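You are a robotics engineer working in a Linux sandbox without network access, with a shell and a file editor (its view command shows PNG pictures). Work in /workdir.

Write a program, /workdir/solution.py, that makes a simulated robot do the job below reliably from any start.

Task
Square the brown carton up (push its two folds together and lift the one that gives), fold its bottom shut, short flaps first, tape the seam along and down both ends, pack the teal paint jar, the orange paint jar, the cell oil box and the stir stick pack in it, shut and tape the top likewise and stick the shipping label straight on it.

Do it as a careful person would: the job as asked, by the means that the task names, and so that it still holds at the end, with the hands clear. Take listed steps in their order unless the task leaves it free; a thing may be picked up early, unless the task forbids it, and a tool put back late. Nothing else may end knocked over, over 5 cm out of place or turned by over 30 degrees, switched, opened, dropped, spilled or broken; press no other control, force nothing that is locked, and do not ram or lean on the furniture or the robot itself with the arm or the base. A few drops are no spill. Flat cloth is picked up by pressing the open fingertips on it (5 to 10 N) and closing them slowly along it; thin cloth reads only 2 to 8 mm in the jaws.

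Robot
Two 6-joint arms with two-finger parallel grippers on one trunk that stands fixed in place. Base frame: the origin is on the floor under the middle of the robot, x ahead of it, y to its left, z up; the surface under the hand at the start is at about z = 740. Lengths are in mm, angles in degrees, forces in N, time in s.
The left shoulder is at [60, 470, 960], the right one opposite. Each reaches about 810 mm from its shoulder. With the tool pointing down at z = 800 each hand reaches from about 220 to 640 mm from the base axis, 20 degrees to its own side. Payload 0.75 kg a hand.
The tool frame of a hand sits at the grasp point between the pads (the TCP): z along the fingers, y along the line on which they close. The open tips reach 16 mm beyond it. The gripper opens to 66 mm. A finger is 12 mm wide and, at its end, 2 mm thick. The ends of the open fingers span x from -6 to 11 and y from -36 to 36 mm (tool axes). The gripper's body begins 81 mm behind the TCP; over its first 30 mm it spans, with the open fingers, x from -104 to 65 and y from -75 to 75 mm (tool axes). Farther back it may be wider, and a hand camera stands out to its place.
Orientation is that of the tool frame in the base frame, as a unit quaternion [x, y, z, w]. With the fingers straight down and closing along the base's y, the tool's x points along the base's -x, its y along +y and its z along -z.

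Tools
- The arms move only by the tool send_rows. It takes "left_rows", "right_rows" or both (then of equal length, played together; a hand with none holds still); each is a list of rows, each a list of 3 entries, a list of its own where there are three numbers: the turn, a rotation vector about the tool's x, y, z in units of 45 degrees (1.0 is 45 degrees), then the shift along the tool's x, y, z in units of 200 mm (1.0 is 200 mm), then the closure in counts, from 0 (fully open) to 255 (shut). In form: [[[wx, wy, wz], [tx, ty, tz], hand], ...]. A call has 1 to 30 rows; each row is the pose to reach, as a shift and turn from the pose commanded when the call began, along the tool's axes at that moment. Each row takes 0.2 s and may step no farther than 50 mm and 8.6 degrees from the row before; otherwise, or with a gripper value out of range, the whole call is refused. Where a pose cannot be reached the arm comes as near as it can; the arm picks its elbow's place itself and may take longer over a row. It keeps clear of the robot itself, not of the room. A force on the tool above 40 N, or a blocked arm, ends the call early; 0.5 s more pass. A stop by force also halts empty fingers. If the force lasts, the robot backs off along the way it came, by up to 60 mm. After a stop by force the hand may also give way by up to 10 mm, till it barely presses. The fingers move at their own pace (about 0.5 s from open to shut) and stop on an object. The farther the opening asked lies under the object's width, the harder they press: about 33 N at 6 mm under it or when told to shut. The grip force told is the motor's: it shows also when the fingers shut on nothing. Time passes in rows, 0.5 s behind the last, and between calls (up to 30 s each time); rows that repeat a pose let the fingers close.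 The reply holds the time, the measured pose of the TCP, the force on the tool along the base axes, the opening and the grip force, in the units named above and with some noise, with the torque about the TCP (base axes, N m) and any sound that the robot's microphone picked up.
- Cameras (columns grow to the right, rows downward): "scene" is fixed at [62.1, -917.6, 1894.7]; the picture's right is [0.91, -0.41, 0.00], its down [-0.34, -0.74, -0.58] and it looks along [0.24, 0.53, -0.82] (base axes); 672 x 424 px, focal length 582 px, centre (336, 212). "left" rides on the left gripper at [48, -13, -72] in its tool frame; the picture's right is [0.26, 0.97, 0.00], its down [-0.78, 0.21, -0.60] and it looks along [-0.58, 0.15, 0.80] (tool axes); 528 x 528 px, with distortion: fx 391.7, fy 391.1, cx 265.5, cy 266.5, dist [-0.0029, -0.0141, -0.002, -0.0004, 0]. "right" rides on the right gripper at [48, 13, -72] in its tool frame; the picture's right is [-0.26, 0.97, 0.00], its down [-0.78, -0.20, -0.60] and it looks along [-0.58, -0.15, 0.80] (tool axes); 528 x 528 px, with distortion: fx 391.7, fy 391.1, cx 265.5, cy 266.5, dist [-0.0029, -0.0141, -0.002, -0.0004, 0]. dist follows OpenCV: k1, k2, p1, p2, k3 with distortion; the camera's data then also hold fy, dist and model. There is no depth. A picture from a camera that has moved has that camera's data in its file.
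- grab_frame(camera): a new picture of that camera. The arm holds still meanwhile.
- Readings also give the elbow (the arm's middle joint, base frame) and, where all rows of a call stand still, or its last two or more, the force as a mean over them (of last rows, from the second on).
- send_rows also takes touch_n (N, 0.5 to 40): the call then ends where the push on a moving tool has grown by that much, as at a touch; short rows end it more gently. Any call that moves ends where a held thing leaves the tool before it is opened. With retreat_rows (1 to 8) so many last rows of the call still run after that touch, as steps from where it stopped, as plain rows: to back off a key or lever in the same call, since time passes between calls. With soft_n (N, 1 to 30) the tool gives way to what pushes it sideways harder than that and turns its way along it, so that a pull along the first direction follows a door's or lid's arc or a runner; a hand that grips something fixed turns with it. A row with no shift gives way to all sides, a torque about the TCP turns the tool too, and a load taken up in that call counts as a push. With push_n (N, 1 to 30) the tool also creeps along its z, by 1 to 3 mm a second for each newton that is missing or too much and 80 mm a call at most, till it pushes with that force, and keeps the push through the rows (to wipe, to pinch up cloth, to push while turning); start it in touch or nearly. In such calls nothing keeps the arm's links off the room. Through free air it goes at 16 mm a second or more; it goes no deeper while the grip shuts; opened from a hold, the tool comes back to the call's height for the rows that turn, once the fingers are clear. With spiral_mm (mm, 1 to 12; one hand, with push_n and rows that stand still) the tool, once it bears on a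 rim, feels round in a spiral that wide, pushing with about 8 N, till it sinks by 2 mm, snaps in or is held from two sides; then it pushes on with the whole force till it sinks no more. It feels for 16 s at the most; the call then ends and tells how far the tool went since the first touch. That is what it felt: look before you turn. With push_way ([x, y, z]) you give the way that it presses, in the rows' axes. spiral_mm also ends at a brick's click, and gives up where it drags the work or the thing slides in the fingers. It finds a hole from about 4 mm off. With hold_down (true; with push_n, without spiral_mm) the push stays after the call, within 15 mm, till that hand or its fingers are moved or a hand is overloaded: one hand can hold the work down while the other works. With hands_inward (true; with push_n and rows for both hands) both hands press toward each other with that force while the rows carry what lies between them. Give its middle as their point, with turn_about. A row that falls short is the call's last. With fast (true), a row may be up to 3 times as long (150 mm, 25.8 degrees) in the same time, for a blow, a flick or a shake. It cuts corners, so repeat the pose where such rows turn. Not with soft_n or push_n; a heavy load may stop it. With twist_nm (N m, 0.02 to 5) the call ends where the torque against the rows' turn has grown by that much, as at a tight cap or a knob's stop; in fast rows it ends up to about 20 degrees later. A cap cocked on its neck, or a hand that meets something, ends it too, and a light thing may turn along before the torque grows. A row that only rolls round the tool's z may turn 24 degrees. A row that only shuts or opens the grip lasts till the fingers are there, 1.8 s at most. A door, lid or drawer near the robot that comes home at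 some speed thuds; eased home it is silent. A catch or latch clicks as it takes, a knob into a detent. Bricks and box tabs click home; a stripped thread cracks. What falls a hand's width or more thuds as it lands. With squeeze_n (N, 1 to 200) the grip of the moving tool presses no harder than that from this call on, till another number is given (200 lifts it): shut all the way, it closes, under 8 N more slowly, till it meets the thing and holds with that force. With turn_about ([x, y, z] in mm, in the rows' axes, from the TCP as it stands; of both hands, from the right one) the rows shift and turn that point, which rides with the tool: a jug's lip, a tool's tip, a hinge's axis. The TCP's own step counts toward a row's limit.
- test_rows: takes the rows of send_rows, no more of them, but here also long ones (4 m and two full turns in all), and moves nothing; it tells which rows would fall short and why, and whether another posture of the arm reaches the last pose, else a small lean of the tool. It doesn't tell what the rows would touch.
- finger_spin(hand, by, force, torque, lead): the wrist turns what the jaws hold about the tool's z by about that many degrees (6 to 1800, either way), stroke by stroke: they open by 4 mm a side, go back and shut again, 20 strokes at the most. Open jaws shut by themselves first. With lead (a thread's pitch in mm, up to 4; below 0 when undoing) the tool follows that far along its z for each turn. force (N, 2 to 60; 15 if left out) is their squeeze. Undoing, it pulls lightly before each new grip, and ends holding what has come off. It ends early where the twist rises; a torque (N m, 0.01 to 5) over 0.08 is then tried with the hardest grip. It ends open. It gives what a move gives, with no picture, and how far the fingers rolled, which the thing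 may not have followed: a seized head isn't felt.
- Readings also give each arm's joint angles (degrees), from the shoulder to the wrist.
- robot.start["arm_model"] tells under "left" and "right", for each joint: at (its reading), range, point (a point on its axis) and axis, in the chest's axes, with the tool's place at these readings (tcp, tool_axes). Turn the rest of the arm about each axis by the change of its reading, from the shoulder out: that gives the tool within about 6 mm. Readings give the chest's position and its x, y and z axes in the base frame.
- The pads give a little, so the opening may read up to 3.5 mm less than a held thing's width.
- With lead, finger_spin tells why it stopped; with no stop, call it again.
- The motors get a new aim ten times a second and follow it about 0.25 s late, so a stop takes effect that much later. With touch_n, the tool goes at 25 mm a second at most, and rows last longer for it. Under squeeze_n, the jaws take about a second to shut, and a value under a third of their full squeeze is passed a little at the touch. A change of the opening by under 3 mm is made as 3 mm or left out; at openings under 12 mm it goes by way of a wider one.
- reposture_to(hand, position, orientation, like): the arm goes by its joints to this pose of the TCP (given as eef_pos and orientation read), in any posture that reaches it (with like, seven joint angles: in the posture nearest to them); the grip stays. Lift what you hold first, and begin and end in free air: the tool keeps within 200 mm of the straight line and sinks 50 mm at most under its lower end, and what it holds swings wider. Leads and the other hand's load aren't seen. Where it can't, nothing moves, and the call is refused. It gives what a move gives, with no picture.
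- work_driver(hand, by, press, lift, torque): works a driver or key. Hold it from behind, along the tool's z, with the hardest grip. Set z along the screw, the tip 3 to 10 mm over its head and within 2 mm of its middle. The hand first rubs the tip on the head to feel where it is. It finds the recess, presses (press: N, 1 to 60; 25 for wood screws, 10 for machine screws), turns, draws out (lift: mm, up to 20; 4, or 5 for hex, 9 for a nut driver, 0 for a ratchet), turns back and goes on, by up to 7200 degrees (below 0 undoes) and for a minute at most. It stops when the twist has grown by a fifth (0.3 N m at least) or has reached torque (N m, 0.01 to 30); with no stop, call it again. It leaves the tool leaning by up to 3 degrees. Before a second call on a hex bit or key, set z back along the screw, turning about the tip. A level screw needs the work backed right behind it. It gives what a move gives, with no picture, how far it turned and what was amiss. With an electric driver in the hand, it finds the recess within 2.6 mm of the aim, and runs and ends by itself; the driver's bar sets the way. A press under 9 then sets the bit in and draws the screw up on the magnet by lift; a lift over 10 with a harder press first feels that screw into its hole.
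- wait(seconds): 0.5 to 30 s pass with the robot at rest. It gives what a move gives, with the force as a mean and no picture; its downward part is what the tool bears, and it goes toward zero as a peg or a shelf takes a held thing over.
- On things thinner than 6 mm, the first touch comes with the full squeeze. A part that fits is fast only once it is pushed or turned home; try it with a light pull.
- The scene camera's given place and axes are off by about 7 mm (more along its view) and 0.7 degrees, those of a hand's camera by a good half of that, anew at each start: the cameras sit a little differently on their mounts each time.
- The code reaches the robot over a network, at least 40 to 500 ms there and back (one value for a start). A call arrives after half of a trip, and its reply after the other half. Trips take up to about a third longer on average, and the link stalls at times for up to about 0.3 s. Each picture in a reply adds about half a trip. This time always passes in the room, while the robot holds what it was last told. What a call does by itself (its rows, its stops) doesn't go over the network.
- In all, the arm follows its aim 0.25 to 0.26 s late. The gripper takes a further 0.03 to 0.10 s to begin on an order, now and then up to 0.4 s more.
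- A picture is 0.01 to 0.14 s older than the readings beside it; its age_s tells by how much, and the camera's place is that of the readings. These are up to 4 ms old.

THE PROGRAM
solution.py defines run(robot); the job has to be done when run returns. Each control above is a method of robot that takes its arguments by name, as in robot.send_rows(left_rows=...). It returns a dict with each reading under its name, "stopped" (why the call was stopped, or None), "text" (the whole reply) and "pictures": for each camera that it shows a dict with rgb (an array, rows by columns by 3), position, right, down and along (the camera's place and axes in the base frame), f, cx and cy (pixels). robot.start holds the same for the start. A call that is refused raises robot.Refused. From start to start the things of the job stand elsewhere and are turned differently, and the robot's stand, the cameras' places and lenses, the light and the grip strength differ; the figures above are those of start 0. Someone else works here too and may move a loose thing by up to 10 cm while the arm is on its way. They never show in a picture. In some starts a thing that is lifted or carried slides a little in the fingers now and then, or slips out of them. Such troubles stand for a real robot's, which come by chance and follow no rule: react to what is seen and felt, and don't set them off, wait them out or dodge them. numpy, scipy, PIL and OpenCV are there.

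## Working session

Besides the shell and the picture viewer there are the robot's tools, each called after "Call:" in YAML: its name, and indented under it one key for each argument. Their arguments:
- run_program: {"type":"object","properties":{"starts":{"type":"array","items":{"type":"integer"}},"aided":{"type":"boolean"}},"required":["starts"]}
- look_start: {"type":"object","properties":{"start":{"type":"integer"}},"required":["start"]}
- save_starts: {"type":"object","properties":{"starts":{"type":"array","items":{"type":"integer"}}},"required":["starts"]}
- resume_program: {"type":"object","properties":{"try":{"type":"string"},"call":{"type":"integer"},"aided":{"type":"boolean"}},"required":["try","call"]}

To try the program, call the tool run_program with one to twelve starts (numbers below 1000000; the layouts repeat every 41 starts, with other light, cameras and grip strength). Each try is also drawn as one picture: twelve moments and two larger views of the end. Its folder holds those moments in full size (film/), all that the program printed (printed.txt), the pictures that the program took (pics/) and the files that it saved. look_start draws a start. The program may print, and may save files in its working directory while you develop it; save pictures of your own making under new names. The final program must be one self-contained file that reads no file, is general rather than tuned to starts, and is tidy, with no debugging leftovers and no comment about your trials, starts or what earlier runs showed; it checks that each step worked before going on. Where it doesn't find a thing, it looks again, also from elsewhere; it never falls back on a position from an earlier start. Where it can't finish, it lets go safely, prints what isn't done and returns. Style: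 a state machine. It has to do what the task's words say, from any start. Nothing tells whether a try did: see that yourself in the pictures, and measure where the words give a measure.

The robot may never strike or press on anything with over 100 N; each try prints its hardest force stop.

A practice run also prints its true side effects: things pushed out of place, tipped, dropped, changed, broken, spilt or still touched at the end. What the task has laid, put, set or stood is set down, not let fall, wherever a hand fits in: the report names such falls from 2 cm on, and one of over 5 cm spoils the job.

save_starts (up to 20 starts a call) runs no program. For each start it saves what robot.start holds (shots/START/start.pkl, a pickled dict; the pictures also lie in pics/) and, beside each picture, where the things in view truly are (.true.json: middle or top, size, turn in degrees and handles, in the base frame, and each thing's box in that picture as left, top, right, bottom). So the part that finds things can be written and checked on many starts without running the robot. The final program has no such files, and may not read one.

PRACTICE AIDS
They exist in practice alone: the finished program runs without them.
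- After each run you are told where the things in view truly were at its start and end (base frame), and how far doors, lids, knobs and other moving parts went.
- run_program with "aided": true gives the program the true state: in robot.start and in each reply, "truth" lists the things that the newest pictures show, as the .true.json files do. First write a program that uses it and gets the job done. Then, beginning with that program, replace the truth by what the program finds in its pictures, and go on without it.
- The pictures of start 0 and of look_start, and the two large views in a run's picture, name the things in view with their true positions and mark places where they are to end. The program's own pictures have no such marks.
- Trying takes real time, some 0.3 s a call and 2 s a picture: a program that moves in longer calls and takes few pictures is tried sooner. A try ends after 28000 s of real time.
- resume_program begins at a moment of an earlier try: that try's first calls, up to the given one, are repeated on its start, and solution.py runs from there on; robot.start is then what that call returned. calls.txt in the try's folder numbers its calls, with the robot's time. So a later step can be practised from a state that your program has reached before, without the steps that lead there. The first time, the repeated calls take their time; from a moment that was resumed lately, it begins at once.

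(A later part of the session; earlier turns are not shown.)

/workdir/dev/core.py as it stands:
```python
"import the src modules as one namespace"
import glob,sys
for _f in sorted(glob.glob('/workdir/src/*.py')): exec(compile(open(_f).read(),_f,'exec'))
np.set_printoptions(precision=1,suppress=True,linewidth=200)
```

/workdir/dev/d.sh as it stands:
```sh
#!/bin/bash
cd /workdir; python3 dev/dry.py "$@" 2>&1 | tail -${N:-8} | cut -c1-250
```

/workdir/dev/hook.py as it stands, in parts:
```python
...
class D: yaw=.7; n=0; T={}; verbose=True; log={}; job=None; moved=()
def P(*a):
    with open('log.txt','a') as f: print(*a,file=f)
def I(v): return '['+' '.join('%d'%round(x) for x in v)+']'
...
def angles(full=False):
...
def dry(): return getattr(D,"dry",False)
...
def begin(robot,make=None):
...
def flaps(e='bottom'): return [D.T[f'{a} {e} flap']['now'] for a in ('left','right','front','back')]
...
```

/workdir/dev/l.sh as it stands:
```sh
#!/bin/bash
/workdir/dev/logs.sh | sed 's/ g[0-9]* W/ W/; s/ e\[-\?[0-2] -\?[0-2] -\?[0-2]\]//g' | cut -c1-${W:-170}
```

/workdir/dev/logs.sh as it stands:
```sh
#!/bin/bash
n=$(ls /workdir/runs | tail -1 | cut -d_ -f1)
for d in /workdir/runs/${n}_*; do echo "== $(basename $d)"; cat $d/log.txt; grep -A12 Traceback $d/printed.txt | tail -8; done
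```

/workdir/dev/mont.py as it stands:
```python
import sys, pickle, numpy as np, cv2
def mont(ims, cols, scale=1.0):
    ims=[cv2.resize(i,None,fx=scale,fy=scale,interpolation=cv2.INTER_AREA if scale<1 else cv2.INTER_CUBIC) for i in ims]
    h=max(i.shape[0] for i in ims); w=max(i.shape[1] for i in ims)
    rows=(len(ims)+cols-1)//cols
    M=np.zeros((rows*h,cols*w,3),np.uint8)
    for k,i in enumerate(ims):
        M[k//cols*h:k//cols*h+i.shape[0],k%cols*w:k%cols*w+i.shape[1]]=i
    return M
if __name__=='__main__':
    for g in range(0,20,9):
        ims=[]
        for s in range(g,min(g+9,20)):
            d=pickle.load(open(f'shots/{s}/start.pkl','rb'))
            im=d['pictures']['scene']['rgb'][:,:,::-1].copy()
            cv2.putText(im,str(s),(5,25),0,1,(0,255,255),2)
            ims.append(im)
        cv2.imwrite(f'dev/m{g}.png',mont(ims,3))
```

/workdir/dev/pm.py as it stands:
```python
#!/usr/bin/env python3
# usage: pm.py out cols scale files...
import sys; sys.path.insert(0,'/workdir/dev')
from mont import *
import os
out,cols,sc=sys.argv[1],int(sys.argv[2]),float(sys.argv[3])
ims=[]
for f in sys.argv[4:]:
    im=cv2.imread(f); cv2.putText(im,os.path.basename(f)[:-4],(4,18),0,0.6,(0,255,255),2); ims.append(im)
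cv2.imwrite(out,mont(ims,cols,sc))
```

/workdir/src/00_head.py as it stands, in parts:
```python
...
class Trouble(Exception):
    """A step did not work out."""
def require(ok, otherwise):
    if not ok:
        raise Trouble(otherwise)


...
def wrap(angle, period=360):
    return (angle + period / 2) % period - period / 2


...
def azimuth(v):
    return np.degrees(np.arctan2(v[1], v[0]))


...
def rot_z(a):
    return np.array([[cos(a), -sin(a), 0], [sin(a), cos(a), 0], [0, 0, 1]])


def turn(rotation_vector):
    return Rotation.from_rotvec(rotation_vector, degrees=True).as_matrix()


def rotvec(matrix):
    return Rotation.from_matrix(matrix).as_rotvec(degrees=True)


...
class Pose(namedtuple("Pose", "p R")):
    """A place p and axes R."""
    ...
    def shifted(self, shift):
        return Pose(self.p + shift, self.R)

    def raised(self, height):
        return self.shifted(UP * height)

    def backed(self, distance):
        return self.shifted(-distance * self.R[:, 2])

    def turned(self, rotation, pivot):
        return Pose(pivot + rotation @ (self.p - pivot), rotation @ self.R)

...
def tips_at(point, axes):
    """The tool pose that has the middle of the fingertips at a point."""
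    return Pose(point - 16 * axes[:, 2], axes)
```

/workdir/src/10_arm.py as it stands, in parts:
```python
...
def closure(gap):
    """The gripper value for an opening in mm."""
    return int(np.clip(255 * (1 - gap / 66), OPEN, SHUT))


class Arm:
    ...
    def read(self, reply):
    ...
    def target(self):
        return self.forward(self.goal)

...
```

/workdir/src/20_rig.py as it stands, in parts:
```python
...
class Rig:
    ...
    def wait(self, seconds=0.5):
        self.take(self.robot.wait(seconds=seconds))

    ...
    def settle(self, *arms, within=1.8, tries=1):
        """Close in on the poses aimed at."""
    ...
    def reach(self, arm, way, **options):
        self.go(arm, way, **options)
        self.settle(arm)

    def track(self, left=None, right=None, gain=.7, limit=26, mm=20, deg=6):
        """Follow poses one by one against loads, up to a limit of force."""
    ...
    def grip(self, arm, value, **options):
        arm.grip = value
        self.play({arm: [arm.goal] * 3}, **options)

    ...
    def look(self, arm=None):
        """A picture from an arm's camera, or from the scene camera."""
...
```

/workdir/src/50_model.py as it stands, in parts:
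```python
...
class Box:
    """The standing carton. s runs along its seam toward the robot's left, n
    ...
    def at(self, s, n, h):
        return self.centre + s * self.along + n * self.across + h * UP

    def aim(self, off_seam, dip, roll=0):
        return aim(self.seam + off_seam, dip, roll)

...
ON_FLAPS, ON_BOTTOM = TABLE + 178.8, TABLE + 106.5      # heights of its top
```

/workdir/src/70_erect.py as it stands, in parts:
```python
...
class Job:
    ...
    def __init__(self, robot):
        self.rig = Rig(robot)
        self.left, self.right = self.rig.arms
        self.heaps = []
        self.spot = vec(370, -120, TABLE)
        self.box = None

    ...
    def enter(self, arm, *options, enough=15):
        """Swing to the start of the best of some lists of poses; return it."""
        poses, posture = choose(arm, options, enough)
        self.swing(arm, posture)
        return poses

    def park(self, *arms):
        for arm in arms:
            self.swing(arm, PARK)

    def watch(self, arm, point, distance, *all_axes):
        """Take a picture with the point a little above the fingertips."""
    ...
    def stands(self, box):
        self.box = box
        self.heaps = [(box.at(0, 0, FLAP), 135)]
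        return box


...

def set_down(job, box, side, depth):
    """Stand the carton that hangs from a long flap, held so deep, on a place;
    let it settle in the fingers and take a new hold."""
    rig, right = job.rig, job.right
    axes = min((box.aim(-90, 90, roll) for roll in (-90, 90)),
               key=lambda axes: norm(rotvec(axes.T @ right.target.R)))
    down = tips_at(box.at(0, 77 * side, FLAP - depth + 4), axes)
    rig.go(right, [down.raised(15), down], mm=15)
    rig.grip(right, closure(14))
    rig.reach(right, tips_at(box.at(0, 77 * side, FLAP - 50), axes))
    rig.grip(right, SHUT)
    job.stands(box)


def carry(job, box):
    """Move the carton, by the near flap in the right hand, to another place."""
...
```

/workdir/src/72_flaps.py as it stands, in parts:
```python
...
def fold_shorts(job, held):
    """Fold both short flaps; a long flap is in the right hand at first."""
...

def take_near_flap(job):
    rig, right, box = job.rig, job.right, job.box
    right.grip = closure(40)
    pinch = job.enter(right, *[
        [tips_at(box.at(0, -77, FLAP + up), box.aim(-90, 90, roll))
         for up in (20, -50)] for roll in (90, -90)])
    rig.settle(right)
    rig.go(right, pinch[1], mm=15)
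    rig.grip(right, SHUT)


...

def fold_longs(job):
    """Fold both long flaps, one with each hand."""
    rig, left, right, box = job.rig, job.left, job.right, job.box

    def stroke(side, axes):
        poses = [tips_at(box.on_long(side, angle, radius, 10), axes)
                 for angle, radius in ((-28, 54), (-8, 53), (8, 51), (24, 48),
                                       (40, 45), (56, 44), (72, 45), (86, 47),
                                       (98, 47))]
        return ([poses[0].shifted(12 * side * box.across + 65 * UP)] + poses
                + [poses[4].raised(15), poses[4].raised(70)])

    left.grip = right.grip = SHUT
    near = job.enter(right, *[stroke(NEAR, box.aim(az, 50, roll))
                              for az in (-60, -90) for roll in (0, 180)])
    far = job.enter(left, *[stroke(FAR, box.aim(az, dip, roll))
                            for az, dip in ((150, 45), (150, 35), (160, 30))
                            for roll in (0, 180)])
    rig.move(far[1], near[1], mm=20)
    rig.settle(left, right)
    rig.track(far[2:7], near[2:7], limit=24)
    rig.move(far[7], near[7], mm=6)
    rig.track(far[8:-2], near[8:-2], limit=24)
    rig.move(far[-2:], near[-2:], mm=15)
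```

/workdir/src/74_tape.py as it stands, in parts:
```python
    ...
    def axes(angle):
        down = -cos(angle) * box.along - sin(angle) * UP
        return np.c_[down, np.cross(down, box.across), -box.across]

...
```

View /tmp/m.png

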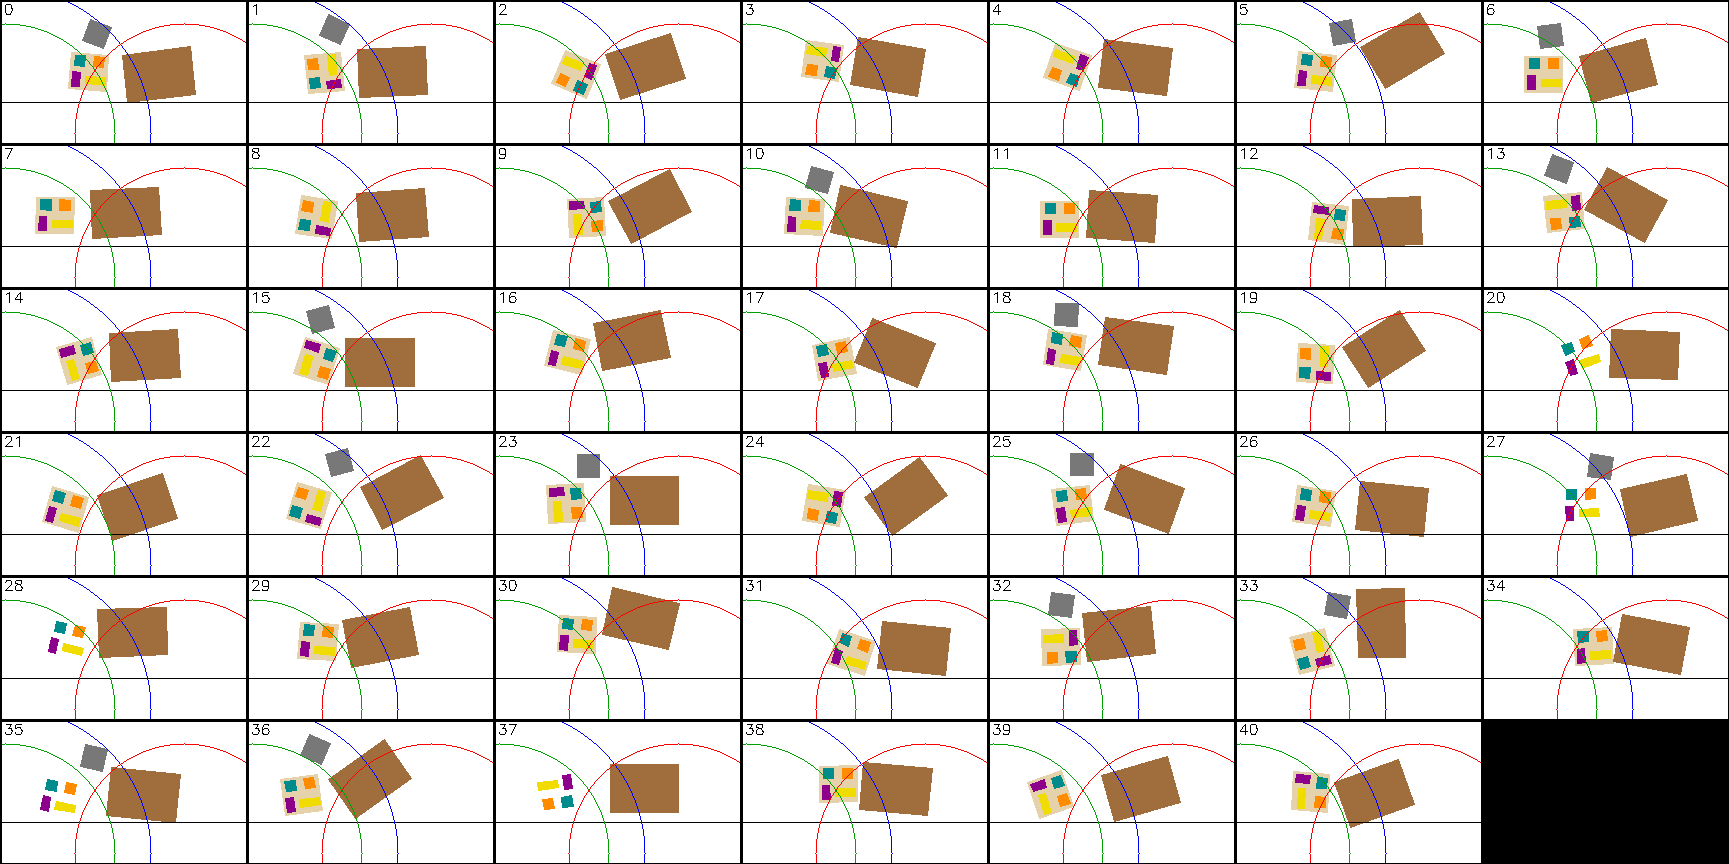

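```bash
cd /workdir && cat >> src/50_model.py <<'EOF'
# A good's size is its length, its width in the jaws and its height. Its place
# in the carton (s, n, height over the table) is clear of the short flaps' way,
# and facing and dip tell how the hand fits in there.
Good = namedtuple("Good", "name size round place facing dip")
GOODS = (Good("teal paint jar", (54, 54, 42), True, (-21, 40, 6), -90, 68),
         Good("orange paint jar", (54, 54, 42), True, (-21, -27, 6), 90, 68),
         Good("cell oil box", (75, 40, 36), False, (34, 20, 6), -90, 66),
         Good("stir stick pack", (105, 40, 26), False, (-11, 7, 49), -90, 80))


EOF
cat >> src/76_pack.py <<'EOF'


def holding(good, foot, depth, axes):
    """The pose with the fingertips so deep below the top of a good."""
    middle = foot + (good.size[2] - depth / 2) * UP
    return tips_at(middle - depth / 2 * axes[:, 2] / axes[2, 2], axes)


def sides(good, thing):
    """The azimuths in which the fingers can point to take a good."""
    if good.round:
        return range(5, 360, 30)
    return azimuth(thing.R[:, 0]) + vec(0, 180)


def pick(job, arm, good, ways):
    """Take a good. ways(its pose) gives the options, each a list of poses
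    from the grasp on; the one that was chosen is returned."""
    rig = job.rig
    arm.grip = closure(good.size[1] + 18)
    thing = find_good(job, arm, good)
    for _ in range(4):
        poses = job.enter(arm, *[[way[0].raised(90)] + way
                                 for way in ways(thing)])[1:]
        rig.reach(arm, poses[0].raised(45), mm=20)
        seen = see_good(job, good, rig.look(arm), thing)
        if seen and norm(seen.p - thing.p) < 8:
            break
        thing = find_good(job, arm, good)
    else:
        raise Trouble(f"the {good.name} is not where it was seen")
    poses[0] = poses[0].shifted(seen.p - thing.p)
    require(rig.track(**{arm.name: [poses[0].raised(up) for up in (28, 14, 0)]},
                      limit=20), f"the fingers met the {good.name}")
    rig.grip(arm, SHUT, squeeze_n=14)
    arm.carry(1, outline=[(x, 0, 45) for x in (-50, 50)])
    return poses


def bring(job, arm, good, way, mm=20):
    job.rig.go(arm, way, mm=mm)
    require(abs(arm.gap - good.size[1]) < 8, f"the {good.name} is not held")


def release(job, arm, good, place):
    rig = job.rig
    bring(job, arm, good, place.raised(22), mm=12)
    rig.settle(arm)
    rig.track(**{arm.name: [place.raised(10)]})
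    rig.go(arm, place, mm=5, relax=False)
    arm.carry()
    rig.grip(arm, closure(good.size[1] + 9), squeeze_n=200)
    rig.go(arm, place.raised(30), mm=10, relax=False)


def pass_on(job, good):
    """The left hand sets a good down beside the carton."""
    left, box = job.left, job.box
    relay = box.at(200, 0, TABLE - box.top)

    def ways(thing):
        return [[grasp, grasp.raised(55), put.raised(63), put]
                for dip in (80, 70, 90) for roll in (0, 180)
                for az in sides(good, thing)
                for grasp in [holding(good, thing.p, 20, aim(az, dip, roll))]
                for put in [holding(good, relay, 20, box.aim(-90, dip, roll))]]

    poses = pick(job, left, good, ways)
    bring(job, left, good, poses[1], mm=12)
    bring(job, left, good, poses[2])
    release(job, left, good, poses[3])
    job.goods[good] = Pose(relay, rot_z(box.seam - 90))
    job.rig.go(left, poses[3].shifted(40 * box.along + 110 * UP))
    job.park(left)


def stow(job, good):
    """The right hand puts a good from beside the carton into it."""
    right, box = job.right, job.box
    s, n, height = good.place
    put = holding(good, box.at(s, n, TABLE + height - box.top), 14,
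                  box.aim(good.facing, good.dip)).raised(4 * good.round)

    def ways(thing):
        return [[grasp, grasp.raised(200), put.raised(200 - height), put]
                for az in sorted(sides(good, thing), key=lambda az: abs(
                    wrap(az - box.seam - good.facing)))[:1 + 2 * good.round]
                for grasp in [holding(good, thing.p, 14, aim(az, good.dip))]]

    poses = pick(job, right, good, ways)
    bring(job, right, good, poses[0].raised(20), mm=8)
    bring(job, right, good, poses[1:3])
    release(job, right, good, put)
    job.rig.go(right, poses[2])
EOF
sed -i 's/        self.box = None/        self.box = None\n        self.goods = {}/' src/70_erect.py
cat >> dev/hook.py <<'EOF'
def t_good(good):
    t=D.T[good.name]; return Pose(vec(*t['centre'][:2],t['foot_top_z'][0]),rot_z(t['yaw']+(90 if 'oil' in good.name else 0)))
def t_find_good(job,arm,good):
    if dry(): return job.goods.get(good) or t_good(good)
    g=job.goods.get(good) or t_good(good); az=azimuth(g.p-arm.shoulder)
    job.watch(arm,g.p+30*UP,260,*[aim(az,dip,180) for dip in (75,60)]); return t_good(good)
core.find_good=t_find_good; core.see_good=lambda job,good,view,guess:guess if dry() else t_good(good)
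def goodslog():
    b=D.job.box; P('   ',[(g.name[:4],I((vec(*t['centre'])-b.centre)@np.c_[b.along,b.across]),t['foot_top_z'][0],t['tilt'],round(t['yaw'])) for g in GOODS for t in [D.T[g.name]] if t['n']>D.n-3 and t['centre'][1]<30],angles())
EOF
cat > dev/exp.py <<'EOF'
from hook import *
def run(robot):
    j=begin(robot); rig=j.rig; L,R=rig.arms; D.verbose=False; D.inside=True; D.top=True
    box=j.stands(Box(354,-222,95,ON_BOTTOM)); j.park(R)
    for g in GOODS:
        pass_on(j,g); P(D.n); goodslog(); stow(j,g); rig.look(R); P(D.n); goodslog()
EOF
dev/d.sh 090_start7 308
```

```text
dry end 443
```

Call:
resume_program:
  try: "090_start7"
  call: 308
  aided: true

```text
start 7: the program ran to its end; ended at 641 s after 2 calls; force stops 0; side effects: none; picture: runs/092_start7/film.png
truly, at the start (base frame, mm): brown carton middle [393.0, -88.0, 742.0], turned -87.0 degrees; teal paint jar middle [440.0, 258.0, 769.0], turned -91.0 degrees; brown carton inside top [349.0, -90.0, 818.0], turned -87.0 degrees; orange paint jar middle [438.0, 158.0, 769.0], turned -91.0 degrees; cell oil box middle [341.0, 275.0, 766.0], turned -91.0 degrees; stir stick pack middle [339.0, 172.0, 761.0], turned -91.0 degrees; shipping label middle [576.0, 122.0, 815.0], turned -91.0 degrees; order board middle [384.0, 209.0, 744.0], turned -91.0 degrees; brown carton left bottom flap middle [307.0, -62.0, 748.0], turned to 0.0 degrees (shut 90.0, open 0.0); brown carton front bottom flap middle [305.0, -92.0, 742.0], turned to 0.0 degrees (shut 90.0, open 0.0); brown carton left wall middle [392.0, -58.0, 748.0], turned to 2.0 degrees (shut 90.0, open 0.0); brown carton back bottom flap middle [312.0, -242.0, 751.0], turned to 0.0 degrees (shut 90.0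, open 0.0); brown carton back wall middle [401.0, -238.0, 751.0], turned to 178.0 degrees (shut 90.0, open 0.0); brown carton left top flap middle [477.0, -53.0, 748.0], turned to 0.0 degrees (shut 90.0, open 0.0); brown carton front top flap middle [482.0, -83.0, 742.0], turned to 0.0 degrees (shut 90.0, open 0.0); brown carton right bottom flap middle [318.0, -272.0, 744.0], turned to -0.0 degrees (shut 90.0, open 0.0)
truly, at the end (base frame, mm): brown carton middle [427.0, -220.0, 792.0], turned -86.0 degrees; teal paint jar middle [440.0, 258.0, 769.0], turned -91.0 degrees; orange paint jar middle [438.0, 158.0, 769.0], turned -91.0 degrees; cell oil box middle [341.0, 275.0, 766.0], turned -91.0 degrees; stir stick pack middle [339.0, 172.0, 761.0], turned -91.0 degrees; shipping label middle [576.0, 122.0, 815.0], turned -91.0 degrees; brown carton right top flap middle [359.0, -333.0, 877.0], turned to -0.0 degrees (shut 90.0, open 0.0); brown carton back top flap middle [274.0, -232.0, 881.0], turned to 0.6 degrees (shut 90.0, open 0.0); brown carton front top flap middle [427.0, -220.0, 881.0], turned to 0.3 degrees (shut 90.0, open 0.0); brown carton right wall middle [359.0, -333.0, 792.0], turned to 90.0 degrees (shut 90.0, open 0.0); red tape gun middle [453.0, -570.0, 777.0], turned -2.0 degrees; tape gun board middle [452.0, -590.0, 744.0], turned -104.0 degrees; brown carton back wall middle [274.0, -232.0, 792.0], turned to 90.0 degrees (shut 90.0, open 0.0); brown carton left top flap middle [342.0, -120.0, 877.0], turned to 0.0 degrees (shut 90.0, open 0.0)
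truly, parts that move: brown carton left bottom flap turns from 90 (shut) to 0 (open) degrees: 0 at the start, 0 to 0 on the way, 0 at the end; brown carton front bottom flap turns from 90 (shut) to 0 (open) degrees: 0 at the start, 0 to 0 on the way, 0 at the end; brown carton left wall turns from 90 (shut) to 0 (open) degrees: 2 at the start, 2 to 90 on the way, 90 at the end; brown carton back bottom flap turns from 90 (shut) to 0 (open) degrees: 0 at the start, 0 to 90.3 on the way, 90.3 at the end; brown carton back wall turns from 90 (shut) to 0 (open) degrees: 178 at the start, 90 to 178 on the way, 90 at the end; brown carton left top flap turns from 90 (shut) to 0 (open) degrees: 0 at the start, 0 to 0 on the way, 0 at the end; brown carton front top flap turns from 90 (shut) to 0 (open) degrees: 0 at the start, 0 to 0.3 on the way, 0.3 at the end; brown carton right bottom flap turns from 90 (shut) to 0 (open) degrees: -0 at the start, -0 to -0 on the way, -0 at the end
```

```bash
cd /workdir && W=250 dev/l.sh
```

```text
== 092_start7
resumed from /workdir/runs/090_start7/states.bin 308 dist 0.9
FAILED 310 Trouble("out of the left arm's reach") [('exp.py', 6), ('76_pack.py', 133), ('76_pack.py', 86), ('70_erect.py', 39), ('70_erect.py', 24), ('25_route.py', 41)]
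```

```bash
cd /workdir && python3 - <<'EOF'
import re
s=open('dev/hook.py').read()
s=s.replace("""    if dry(): return job.goods.get(good) or t_good(good)
""","").replace("*[aim(az,dip,180) for dip in (75,60)]); return t_good(good)","*[aim(az,dip,0) for dip in (90,80,70)]); return g if dry() else t_good(good)")
open('dev/hook.py','w').write(s)
EOF
dev/d.sh 090_start7 308
```

```text
dry end 457
```

Call:
resume_program:
  try: "090_start7"
  call: 308
  aided: true

```text
start 7: the program ran to its end; ended at 774 s after 75 calls; force stops 0; side effects: kit box left top is still touched; kit box back top is still touched; kit box right top is still touched; picture: runs/093_start7/film.png
truly, at the start (base frame, mm): brown carton middle [393.0, -88.0, 742.0], turned -87.0 degrees; teal paint jar middle [440.0, 258.0, 769.0], turned -91.0 degrees; brown carton inside top [349.0, -90.0, 818.0], turned -87.0 degrees; orange paint jar middle [438.0, 158.0, 769.0], turned -91.0 degrees; cell oil box middle [341.0, 275.0, 766.0], turned -91.0 degrees; stir stick pack middle [339.0, 172.0, 761.0], turned -91.0 degrees; shipping label middle [576.0, 122.0, 815.0], turned -91.0 degrees; order board middle [384.0, 209.0, 744.0], turned -91.0 degrees; brown carton left bottom flap middle [307.0, -62.0, 748.0], turned to 0.0 degrees (shut 90.0, open 0.0); brown carton front bottom flap middle [305.0, -92.0, 742.0], turned to 0.0 degrees (shut 90.0, open 0.0); brown carton left wall middle [392.0, -58.0, 748.0], turned to 2.0 degrees (shut 90.0, open 0.0); brown carton back bottom flap middle [312.0, -242.0, 751.0], turned to 0.0 degrees (shut 90.0, open 0.0); brown carton back wall middle [401.0, -238.0, 751.0], turned to 178.0 degrees (shut 90.0, open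 0.0); brown carton left top flap middle [477.0, -53.0, 748.0], turned to 0.0 degrees (shut 90.0, open 0.0); brown carton front top flap middle [482.0, -83.0, 742.0], turned to 0.0 degrees (shut 90.0, open 0.0); brown carton right bottom flap middle [318.0, -272.0, 744.0], turned to -0.0 degrees (shut 90.0, open 0.0)
truly, at the end (base frame, mm): brown carton middle [335.0, -212.0, 858.0], turned -139.0 degrees; brown carton inside top [253.0, -182.0, 843.0], turned -139.0 degrees; orange paint jar middle [339.0, -5.0, 761.0], turned -97.0 degrees; stir stick pack middle [339.0, 172.0, 761.0], turned -91.0 degrees; shipping label middle [576.0, 122.0, 815.0], turned -91.0 degrees; brown carton left top flap middle [373.0, -77.0, 784.0], turned to -3.6 degrees (shut 90.0, open 0.0); brown carton back top flap middle [303.0, -82.0, 880.0], turned to 67.2 degrees (shut 90.0, open 0.0); brown carton front top flap middle [398.0, -157.0, 889.0], turned to 0.3 degrees (shut 90.0, open 0.0); brown carton back bottom flap middle [224.0, -157.0, 841.0], turned to 90.3 degrees (shut 90.0, open 0.0); brown carton right top flap middle [318.0, -126.0, 985.0], turned to 3.5 degrees (shut 90.0, open 0.0); brown carton front bottom flap middle [274.0, -215.0, 841.0], turned to 90.3 degrees (shut 90.0, open 0.0); order board middle [384.0, 209.0, 744.0], turned -91.0 degrees; brown carton right bottom flap middle [234.0, -199.0, 906.0], turned to 90.0 degrees (shut 90.0, open 0.0); brown carton right wall middle [257.0, -179.0, 958.0], turned to 90.0 degrees (shut 90.0, open 0.0); label feeder middle [602.0, 121.0, 777.0], turned -91.0 degrees; rumpled yellow t-shirt middle [607.0, 283.0, 776.0], its own corners (two of the hem, then the upper outer ends) [[607.0, 363.0, 742.0], [618.0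, 290.0, 742.0], [515.0, 236.0, 741.0], [690.0, 338.0, 741.0]], the middle of its top edge [594.0, 201.0, 745.0], 19% lying open
truly, parts that move: brown carton left bottom flap turns from 90 (shut) to 0 (open) degrees: 0 at the start, 0 to 90.4 on the way, 90 at the end; brown carton front bottom flap turns from 90 (shut) to 0 (open) degrees: 0 at the start, 0 to 90.3 on the way, 90.3 at the end; brown carton left wall turns from 90 (shut) to 0 (open) degrees: 2 at the start, 2 to 90.1 on the way, 90.1 at the end; brown carton back bottom flap turns from 90 (shut) to 0 (open) degrees: 0 at the start, 0 to 90.3 on the way, 90.3 at the end; brown carton back wall turns from 90 (shut) to 0 (open) degrees: 178 at the start, 90 to 178 on the way, 90 at the end; brown carton left top flap turns from 90 (shut) to 0 (open) degrees: 0 at the start, -11.1 to 0 on the way, -3.6 at the end; brown carton front top flap turns from 90 (shut) to 0 (open) degrees: 0 at the start, 0 to 0.3 on the way, 0.3 at the end; brown carton right bottom flap turns from 90 (shut) to 0 (open) degrees: -0 at the start, -0 to 90 on the way, 90 at the end
```

```bash
cd /workdir && W=250 dev/l.sh
```

```text
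== 093_start7
resumed from /workdir/runs/090_start7/states.bin 308 dist 0.9
330
    [('teal', '[204 2]', 740.0, 0, -91)] W90
349
    [('teal', '[-18 38]', 742.0, 6, -120)] W90 B:-,90,90,90
368
    [('teal', '[-18 38]', 742.0, 6, -120), ('oran', '[204 -3]', 740.0, 0, -92)] W90 B:-,90,90,90
FAILED 383 Trouble('the fingers met the orange paint jar') [('exp.py', 6), ('76_pack.py', 155), ('76_pack.py', 98), ('00_head.py', 21)]
```

```bash
cd /workdir && ls runs/093_start7 runs/093_start7/film | tr '\n' ' '; python3 dev/pm.py /tmp/m.png 4 0.55 runs/093_start7/L3{12,15,32,35,49,70,73,76}*.png 2>&1 | tail -1; python3 dev/pm.py /tmp/m.png 5 0.55 runs/093_start7/L*.png
```

```text
runs/093_start7: L312_left.pkl L312_left.png L316_left.pkl L316_left.png L332_right.pkl L332_right.png L336_right.pkl L336_right.png L349_right.pkl L349_right.png L351_left.pkl L351_left.png L354_left.pkl L354_left.png L370_right.pkl L370_right.png L374_right.pkl L374_right.png L376_right.pkl L376_right.png L380_right.pkl L380_right.png calls.txt film film.png log.txt pics printed.txt solution.py states.bin  runs/093_start7/film: 00_623s.png 01_623s.png 02_657s.png 03_657s.png 04_692s.png 05_692s.png 06_728s.png 07_728s.png 08_768s.png 09_768s.png 10_774s.png 11_774s.png 
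```

View /tmp/m.png

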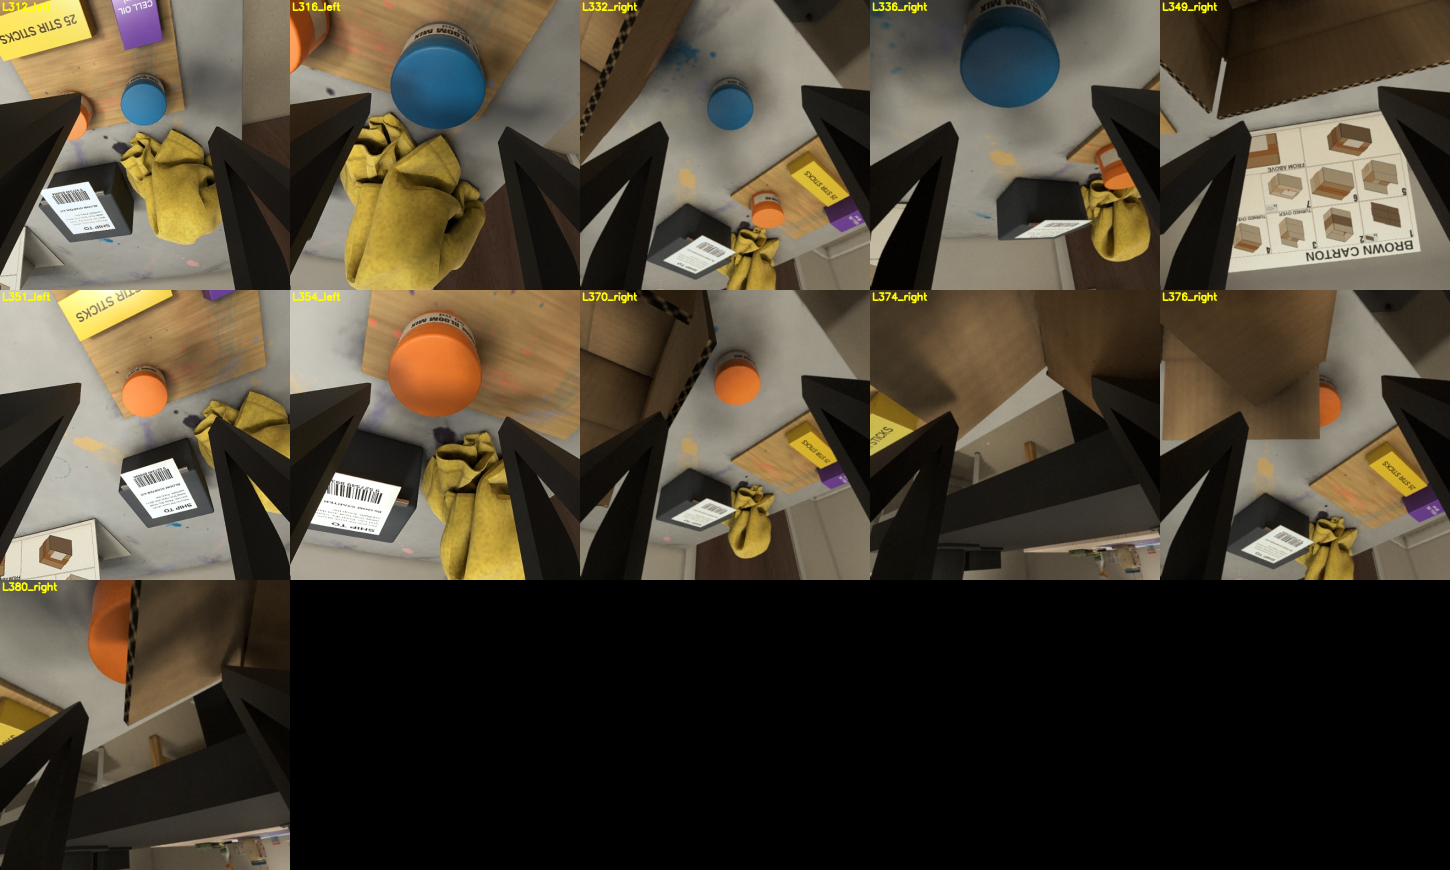

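```bash
cd /workdir && python3 - <<'EOF'
s=open('src/76_pack.py').read()
s=s.replace('''    from the grasp on; the one that was chosen is returned."""''','''    from above the grasp on; the one that was chosen is returned."""''')
s=s.replace('''        poses = job.enter(arm, *[[way[0].raised(90)] + way
                                 for way in ways(thing)])[1:]
''','''        poses = job.enter(arm, *ways(thing))[1:]
''')
s=s.replace("return [[grasp, grasp.raised(55), put.raised(63), put]","return [[grasp.raised(90), grasp, grasp.raised(55), put.raised(63), put]")
s=s.replace("box.at(200, 0, TABLE","box.at(208, 0, TABLE")
s=s.replace('''        return [[grasp, grasp.raised(200), put.raised(200 - height), put]
                for az in sorted(sides(good, thing), key=lambda az: abs(
                    wrap(az - box.seam - good.facing)))[:1 + 2 * good.round]
                for grasp in [holding(good, thing.p, 14, aim(az, good.dip))]]
''','''        az = min(sides(good, thing),
                 key=lambda az: abs(wrap(az - box.seam + 90)))
        grasp = holding(good, thing.p, 14, aim(az, good.dip))
        lifted, over = grasp.raised(200), put.raised(200 - height)
        between = Pose((lifted.p + over.p) / 2,
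                       box.aim(good.facing / 2 - 45, good.dip))
        return [[lifted, grasp, lifted, between, over, put]]
''')
s=s.replace("bring(job, right, good, poses[1:3])","bring(job, right, good, poses[1:4])").replace("job.rig.go(right, poses[2])","job.rig.go(right, poses[3])")
open('src/76_pack.py','w').write(s)
s=open('dev/hook.py').read()
s=s.replace("g.p+30*UP,260,","g.p+30*UP,300,")
open('dev/hook.py','w').write(s)
EOF
sed -i 's/stow(j,g); rig.look(R);/stow(j,g); j.watch(R,box.at(0,0,-60),290,aim(30,54,180));/' dev/exp.py; dev/d.sh 090_start7 308
```

```text
dry end 462
```

Call:
resume_program:
  try: "090_start7"
  call: 308
  aided: true

```text
start 7: the program ran to its end; ended at 870 s after 116 calls; force stops 1, the hardest at 40 N; side effects: kit box back top is still touched; kit oil is still touched; kit box left top is still touched; picture: runs/094_start7/film.png
truly, at the start (base frame, mm): brown carton middle [393.0, -88.0, 742.0], turned -87.0 degrees; teal paint jar middle [440.0, 258.0, 769.0], turned -91.0 degrees; brown carton inside top [349.0, -90.0, 818.0], turned -87.0 degrees; orange paint jar middle [438.0, 158.0, 769.0], turned -91.0 degrees; cell oil box middle [341.0, 275.0, 766.0], turned -91.0 degrees; stir stick pack middle [339.0, 172.0, 761.0], turned -91.0 degrees; shipping label middle [576.0, 122.0, 815.0], turned -91.0 degrees; order board middle [384.0, 209.0, 744.0], turned -91.0 degrees; brown carton left bottom flap middle [307.0, -62.0, 748.0], turned to 0.0 degrees (shut 90.0, open 0.0); brown carton front bottom flap middle [305.0, -92.0, 742.0], turned to 0.0 degrees (shut 90.0, open 0.0); brown carton left wall middle [392.0, -58.0, 748.0], turned to 2.0 degrees (shut 90.0, open 0.0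); brown carton back bottom flap middle [312.0, -242.0, 751.0], turned to 0.0 degrees (shut 90.0, open 0.0); brown carton back wall middle [401.0, -238.0, 751.0], turned to 178.0 degrees (shut 90.0, open 0.0); brown carton left top flap middle [477.0, -53.0, 748.0], turned to 0.0 degrees (shut 90.0, open 0.0); brown carton front top flap middle [482.0, -83.0, 742.0], turned to 0.0 degrees (shut 90.0, open 0.0); brown carton right bottom flap middle [318.0, -272.0, 744.0], turned to -0.0 degrees (shut 90.0, open 0.0)
truly, at the end (base frame, mm): brown carton middle [427.0, -219.0, 793.0], turned -85.0 degrees; teal paint jar middle [393.0, -238.0, 768.0], turned -91.0 degrees; orange paint jar middle [320.0, -243.0, 768.0], turned 89.0 degrees; cell oil box middle [369.0, -153.0, 827.0], turned -86.0 degrees; stir stick pack middle [339.0, 172.0, 761.0], turned -91.0 degrees; shipping label middle [576.0, 122.0, 815.0], turned -91.0 degrees; brown carton left top flap middle [340.0, -105.0, 875.0], turned to -20.3 degrees (shut 90.0, open 0.0); brown carton left wall middle [341.0, -119.0, 792.0], turned to 90.0 degrees (shut 90.0, open 0.0); brown carton front top flap middle [426.0, -219.0, 882.0], turned to 0.3 degrees (shut 90.0, open 0.0); brown carton left bottom flap middle [344.0, -157.0, 746.0], turned to 90.0 degrees (shut 90.0, open 0.0); brown carton back top flap middle [272.0, -231.0, 882.0], turned to -2.4 degrees (shut 90.0, open 0.0); brown carton front bottom flap middle [389.0, -223.0, 743.0], turned to 90.3 degrees (shut 90.0, open 0.0); brown carton back wall middle [273.0, -232.0, 793.0], turned to 90.0 degrees (shut 90.0, open 0.0); brown carton back bottom flap middle [311.0, -229.0, 743.0], turned to 90.3 degrees (shut 90.0, open 0.0); brown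 carton right top flap middle [359.0, -332.0, 879.0], turned to -0.0 degrees (shut 90.0, open 0.0); brown carton right wall middle [359.0, -332.0, 794.0], turned to 90.0 degrees (shut 90.0, open 0.0)
truly, parts that move: brown carton left bottom flap turns from 90 (shut) to 0 (open) degrees: 0 at the start, 0 to 90.4 on the way, 90 at the end; brown carton front bottom flap turns from 90 (shut) to 0 (open) degrees: 0 at the start, 0 to 90.3 on the way, 90.3 at the end; brown carton left wall turns from 90 (shut) to 0 (open) degrees: 2 at the start, 2 to 90 on the way, 90 at the end; brown carton back bottom flap turns from 90 (shut) to 0 (open) degrees: 0 at the start, 0 to 90.3 on the way, 90.3 at the end; brown carton back wall turns from 90 (shut) to 0 (open) degrees: 178 at the start, 90 to 178 on the way, 90 at the end; brown carton left top flap turns from 90 (shut) to 0 (open) degrees: 0 at the start, -20.6 to 0 on the way, -20.3 at the end; brown carton front top flap turns from 90 (shut) to 0 (open) degrees: 0 at the start, 0 to 0.3 on the way, 0.3 at the end; brown carton right bottom flap turns from 90 (shut) to 0 (open) degrees: -0 at the start, -0 to 90 on the way, 90 at the end
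```

```bash
cd /workdir && W=250 dev/l.sh
```

```text
== 094_start7
resumed from /workdir/runs/090_start7/states.bin 308 dist 0.9
329
    [('teal', '[210 -1]', 740.0, 0, -91)] W90
351
    [('teal', '[-16 42]', 743.0, 6, -90)] W90 B:-,90,-,90 in[354 -222 748 -85]
371
    [('teal', '[-16 42]', 743.0, 6, -90), ('oran', '[212 1]', 740.0, 0, -90)] W90 B:-,90,-,90 in[354 -222 748 -85]
391
    [('teal', '[-16 42]', 743.0, 6, -90), ('oran', '[-15 -32]', 743.0, 6, 90)] W90 B:-,90,-,90 in[354 -222 748 -85]
411
    [('teal', '[-16 42]', 743.0, 6, -90), ('oran', '[-15 -32]', 743.0, 6, 90), ('cell', '[211 0]', 740.0, 0, -85)] W90 B:-,90,-,90 in[354 -222 748 -85]
    STOPPED 423 stopped in row 18 (right hand): the force on the tool passed its limit at 40 N (the readings are fro
FAILED 424 Stopped('stopped in row 18 (right hand): the force on the tool passed its limit at 40 N (the readings are from after the stop); the commanded pose is now the measured one') [('exp.py', 6), ('76_pack.py', 160), ('76_pack.py', 111), ('76_pac
```

```bash
cd /workdir && python3 - <<'EOF'
s=open('src/76_pack.py').read()
s=s.replace('''    put = holding(good, box.at(s, n, TABLE + height - box.top), 14,
                  box.aim(good.facing, good.dip)).raised(4 * good.round)
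''','''    lean = turn(max(0, s - 22) / 2 * box.across)
    put = holding(good, box.at(s, n, TABLE + height - box.top), 14,
                  lean @ box.aim(good.facing, good.dip)).raised(4 * good.round)
    over = put.shifted((200 - height) * UP - s / 2 * box.along)
''')
s=s.replace("lifted, over = grasp.raised(200), put.raised(200 - height)","lifted = grasp.raised(200)")
s=s.replace("return [[lifted, grasp, lifted, between, over, put]]","return [[lifted, grasp, lifted, between, over, put.raised(50), put]]")
s=s.replace("bring(job, right, good, poses[1:4])","bring(job, right, good, poses[1:4])\n    bring(job, right, good, poses[4], mm=14)").replace("job.rig.go(right, poses[3])","job.rig.go(right, over)")
open('src/76_pack.py','w').write(s)
EOF
cat > dev/exp.py <<'EOF'
from hook import *
def run(robot):
    j=begin(robot); rig=j.rig; L,R=rig.arms; D.verbose=False; D.inside=True; D.top=True
    box=j.box
    for g in GOODS[2:]:
        if g is GOODS[3]: pass_on(j,g); P(D.n); goodslog()
        stow(j,g); j.watch(R,box.at(0,0,-60),290,aim(30,54,180)); P(D.n); goodslog()
    rig.wait()
EOF
dev/d.sh 094_start7 411
```

```text
dry end 472
```

Call:
resume_program:
  try: "094_start7"
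  call: 411
  aided: true

```text
start 7: the program ran to its end; ended at 972 s after 62 calls; force stops 0; side effects: none; picture: runs/095_start7/film.png
truly, at the start (base frame, mm): brown carton middle [393.0, -88.0, 742.0], turned -87.0 degrees; teal paint jar middle [440.0, 258.0, 769.0], turned -91.0 degrees; brown carton inside top [349.0, -90.0, 818.0], turned -87.0 degrees; orange paint jar middle [438.0, 158.0, 769.0], turned -91.0 degrees; cell oil box middle [341.0, 275.0, 766.0], turned -91.0 degrees; stir stick pack middle [339.0, 172.0, 761.0], turned -91.0 degrees; shipping label middle [576.0, 122.0, 815.0], turned -91.0 degrees; order board middle [384.0, 209.0, 744.0], turned -91.0 degrees; brown carton left bottom flap middle [307.0, -62.0, 748.0], turned to 0.0 degrees (shut 90.0, open 0.0); brown carton front bottom flap middle [305.0, -92.0, 742.0], turned to 0.0 degrees (shut 90.0, open 0.0); brown carton left wall middle [392.0, -58.0, 748.0], turned to 2.0 degrees (shut 90.0, open 0.0); brown carton back bottom flap middle [312.0, -242.0, 751.0], turned to 0.0 degrees (shut 90.0, open 0.0); brown carton back wall middle [401.0, -238.0, 751.0], turned to 178.0 degrees (shut 90.0, open 0.0); brown carton left top flap middle [477.0, -53.0, 748.0], turned to 0.0 degrees (shut 90.0, open 0.0); brown carton front top flap middle [482.0, -83.0, 742.0], turned to 0.0 degrees (shut 90.0, open 0.0); brown carton right bottom flap middle [318.0, -272.0, 744.0], turned to -0.0 degrees (shut 90.0, open 0.0)
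truly, at the end (base frame, mm): brown carton middle [424.0, -218.0, 792.0], turned -84.0 degrees; teal paint jar middle [394.0, -241.0, 767.0], turned -87.0 degrees; orange paint jar middle [318.0, -244.0, 767.0], turned 90.0 degrees; cell oil box middle [367.0, -186.0, 765.0], turned -85.0 degrees; stir stick pack middle [357.0, -238.0, 801.0], turned 4.0 degrees; shipping label middle [576.0, 122.0, 815.0], turned -91.0 degrees; brown carton back top flap middle [270.0, -233.0, 881.0], turned to -1.5 degrees (shut 90.0, open 0.0); brown carton right top flap middle [358.0, -332.0, 877.0], turned to -0.0 degrees (shut 90.0, open 0.0); brown carton front top flap middle [424.0, -218.0, 881.0], turned to 0.3 degrees (shut 90.0, open 0.0); brown carton left top flap middle [336.0, -119.0, 877.0], turned to 0.0 degrees (shut 90.0, open 0.0); brown carton back wall middle [271.0, -233.0, 792.0], turned to 90.0 degrees (shut 90.0, open 0.0); brown carton right wall middle [358.0, -332.0, 792.0], turned to 90.0 degrees (shut 90.0, open 0.0); brown carton right bottom flap middle [354.0, -294.0, 746.0], turned to 90.0 degrees (shut 90.0, open 0.0); brown carton back bottom flap middle [309.0, -229.0, 742.0], turned to 90.3 degrees (shut 90.0, open 0.0); brown carton left wall middle [336.0, -119.0, 792.0], turned to 90.0 degrees (shut 90.0, open 0.0); brown carton front bottom flap middle [386.0, -222.0, 742.0], turned to 90.3 degrees (shut 90.0, open 0.0)
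truly, parts that move: brown carton left bottom flap turns from 90 (shut) to 0 (open) degrees: 0 at the start, 0 to 90 on the way, 90 at the end; brown carton front bottom flap turns from 90 (shut) to 0 (open) degrees: 0 at the start, 0 to 90.3 on the way, 90.3 at the end; brown carton left wall turns from 90 (shut) to 0 (open) degrees: 2 at the start, 2 to 90 on the way, 90 at the end; brown carton back bottom flap turns from 90 (shut) to 0 (open) degrees: 0 at the start, 0 to 90.3 on the way, 90.3 at the end; brown carton back wall turns from 90 (shut) to 0 (open) degrees: 178 at the start, 90 to 178 on the way, 90 at the end; brown carton left top flap turns from 90 (shut) to 0 (open) degrees: 0 at the start, 0 to 0 on the way, 0 at the end; brown carton front top flap turns from 90 (shut) to 0 (open) degrees: 0 at the start, 0 to 0.3 on the way, 0.3 at the end; brown carton right bottom flap turns from 90 (shut) to 0 (open) degrees: -0 at the start, -0 to 90 on the way, 90 at the end
```

```bash
cd /workdir && W=250 dev/l.sh; d=$(ls -d runs/* | tail -1); python3 dev/pm.py /tmp/m.png 4 0.55 $d/L*.png
```

```text
== 095_start7
resumed from /workdir/runs/094_start7/states.bin 411 dist 0.5
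433
    [('teal', '[-18 42]', 743.0, 7, -86), ('oran', '[-15 -34]', 743.0, 5, 91), ('cell', '[39 19]', 747.0, 0, -84)] W90 B:-,90,-,90 T:0,0,0,-1 in[350 -222 748 -83]
451
    [('teal', '[-18 42]', 743.0, 7, -86), ('oran', '[-15 -34]', 743.0, 5, 91), ('cell', '[39 19]', 747.0, 0, -84), ('stir', '[213 3]', 740.0, 0, 5)] W90 B:-,90,-,90 T:0,0,0,-1 in[350 -222 748 -83]
472
    [('teal', '[-18 42]', 743.0, 7, -86), ('oran', '[-15 -34]', 743.0, 5, 91), ('cell', '[39 19]', 747.0, 0, -84), ('stir', '[-12 5]', 786.0, 6, 5)] W90 B:-,90,90,90 T:0,0,0,-1
```

View /tmp/m.png

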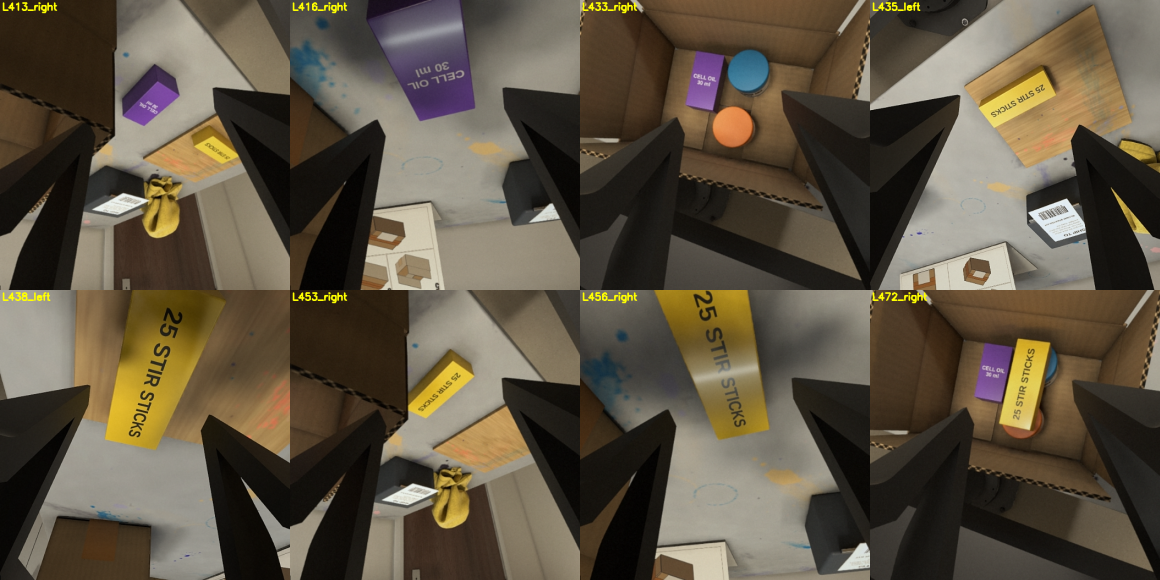

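```bash
cd /workdir && python3 - <<'EOF'
s=open('src/70_erect.py').read()
i=s.index("def set_down")
s=s[:i]+'''def set_down(job, box):
    """Stand the carton that hangs from its far flap on a place; let it settle
    in the fingers and take a new hold."""
    rig, right = job.rig, job.right
    axes = min((box.aim(-90, 90, roll) for roll in (-90, 90)),
               key=lambda axes: norm(rotvec(axes.T @ right.target.R)))
    down = tips_at(box.at(0, 77, FLAP - 29), axes)
    rig.go(right, [down.raised(15), down], mm=15)
    rig.grip(right, closure(14))
    rig.reach(right, down.raised(-21))
    rig.grip(right, SHUT)
    job.stands(box)


'''
open('src/70_erect.py','w').write(s)
s=open('src/72_flaps.py').read()
i=s.index("def take_near_flap"); k=s.index("def fold_longs")
s=s[:i]+'''def take_flap(job, side):
    rig, right, box = job.rig, job.right, job.box
    right.grip = closure(40)
    pinch = job.enter(right, *[
        [tips_at(box.at(0, 77 * side, FLAP + up), box.aim(-90, 90, roll))
         for up in (20, -50)] for roll in (90, -90)])
    rig.settle(right)
    rig.go(right, pinch[1], mm=15)
    rig.grip(right, SHUT)


def leave_vice(job):
    rig, left = job.rig, job.left
    rig.grip(left, closure(30))
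    rig.go(left, [left.target.backed(55), left.target.backed(75).raised(50)])


def carry(job, box, lift):
    """Move the carton to a place by the flap in the right hand, and let go."""
    rig, right, old = job.rig, job.right, job.box
    start = right.target.raised(lift)
    way = [start.turned(rot_z(share * (box.seam - old.seam)), old.centre)
           .shifted(share * (box.centre - old.centre))
           for share in np.linspace(0, 1, 5)]
    rig.go(right, way, mm=14, deg=5)
    rig.reach(right, way[-1].raised(-.85 * lift), mm=12)
    rig.grip(right, closure(30))
    rig.go(right, right.target.raised(75))
    job.stands(box)


'''+s[k:]
open('src/72_flaps.py','w').write(s)
EOF
cat > dev/exp.py <<'EOF'
from hook import *
def run(robot):
    j=begin(robot); rig=j.rig; L,R=rig.arms; D.verbose=False; D.inside=True; D.top=True
    def note(s): rig.look(); P(s,D.n,flaps('top'),angles()); goodslog()
    j.stands(Box(350,-222,97,ON_BOTTOM))
    take_flap(j,FAR); fold_shorts(j,FAR); note('shorts')
    take_flap(j,NEAR); leave_vice(j); carry(j,Box(*j.spot[:2],SEAM,ON_BOTTOM),0); note('carried')
    fold_longs(j); note('longs'); rig.wait()
EOF
dev/d.sh 095_start7 473
```

```text
dry end 551
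```

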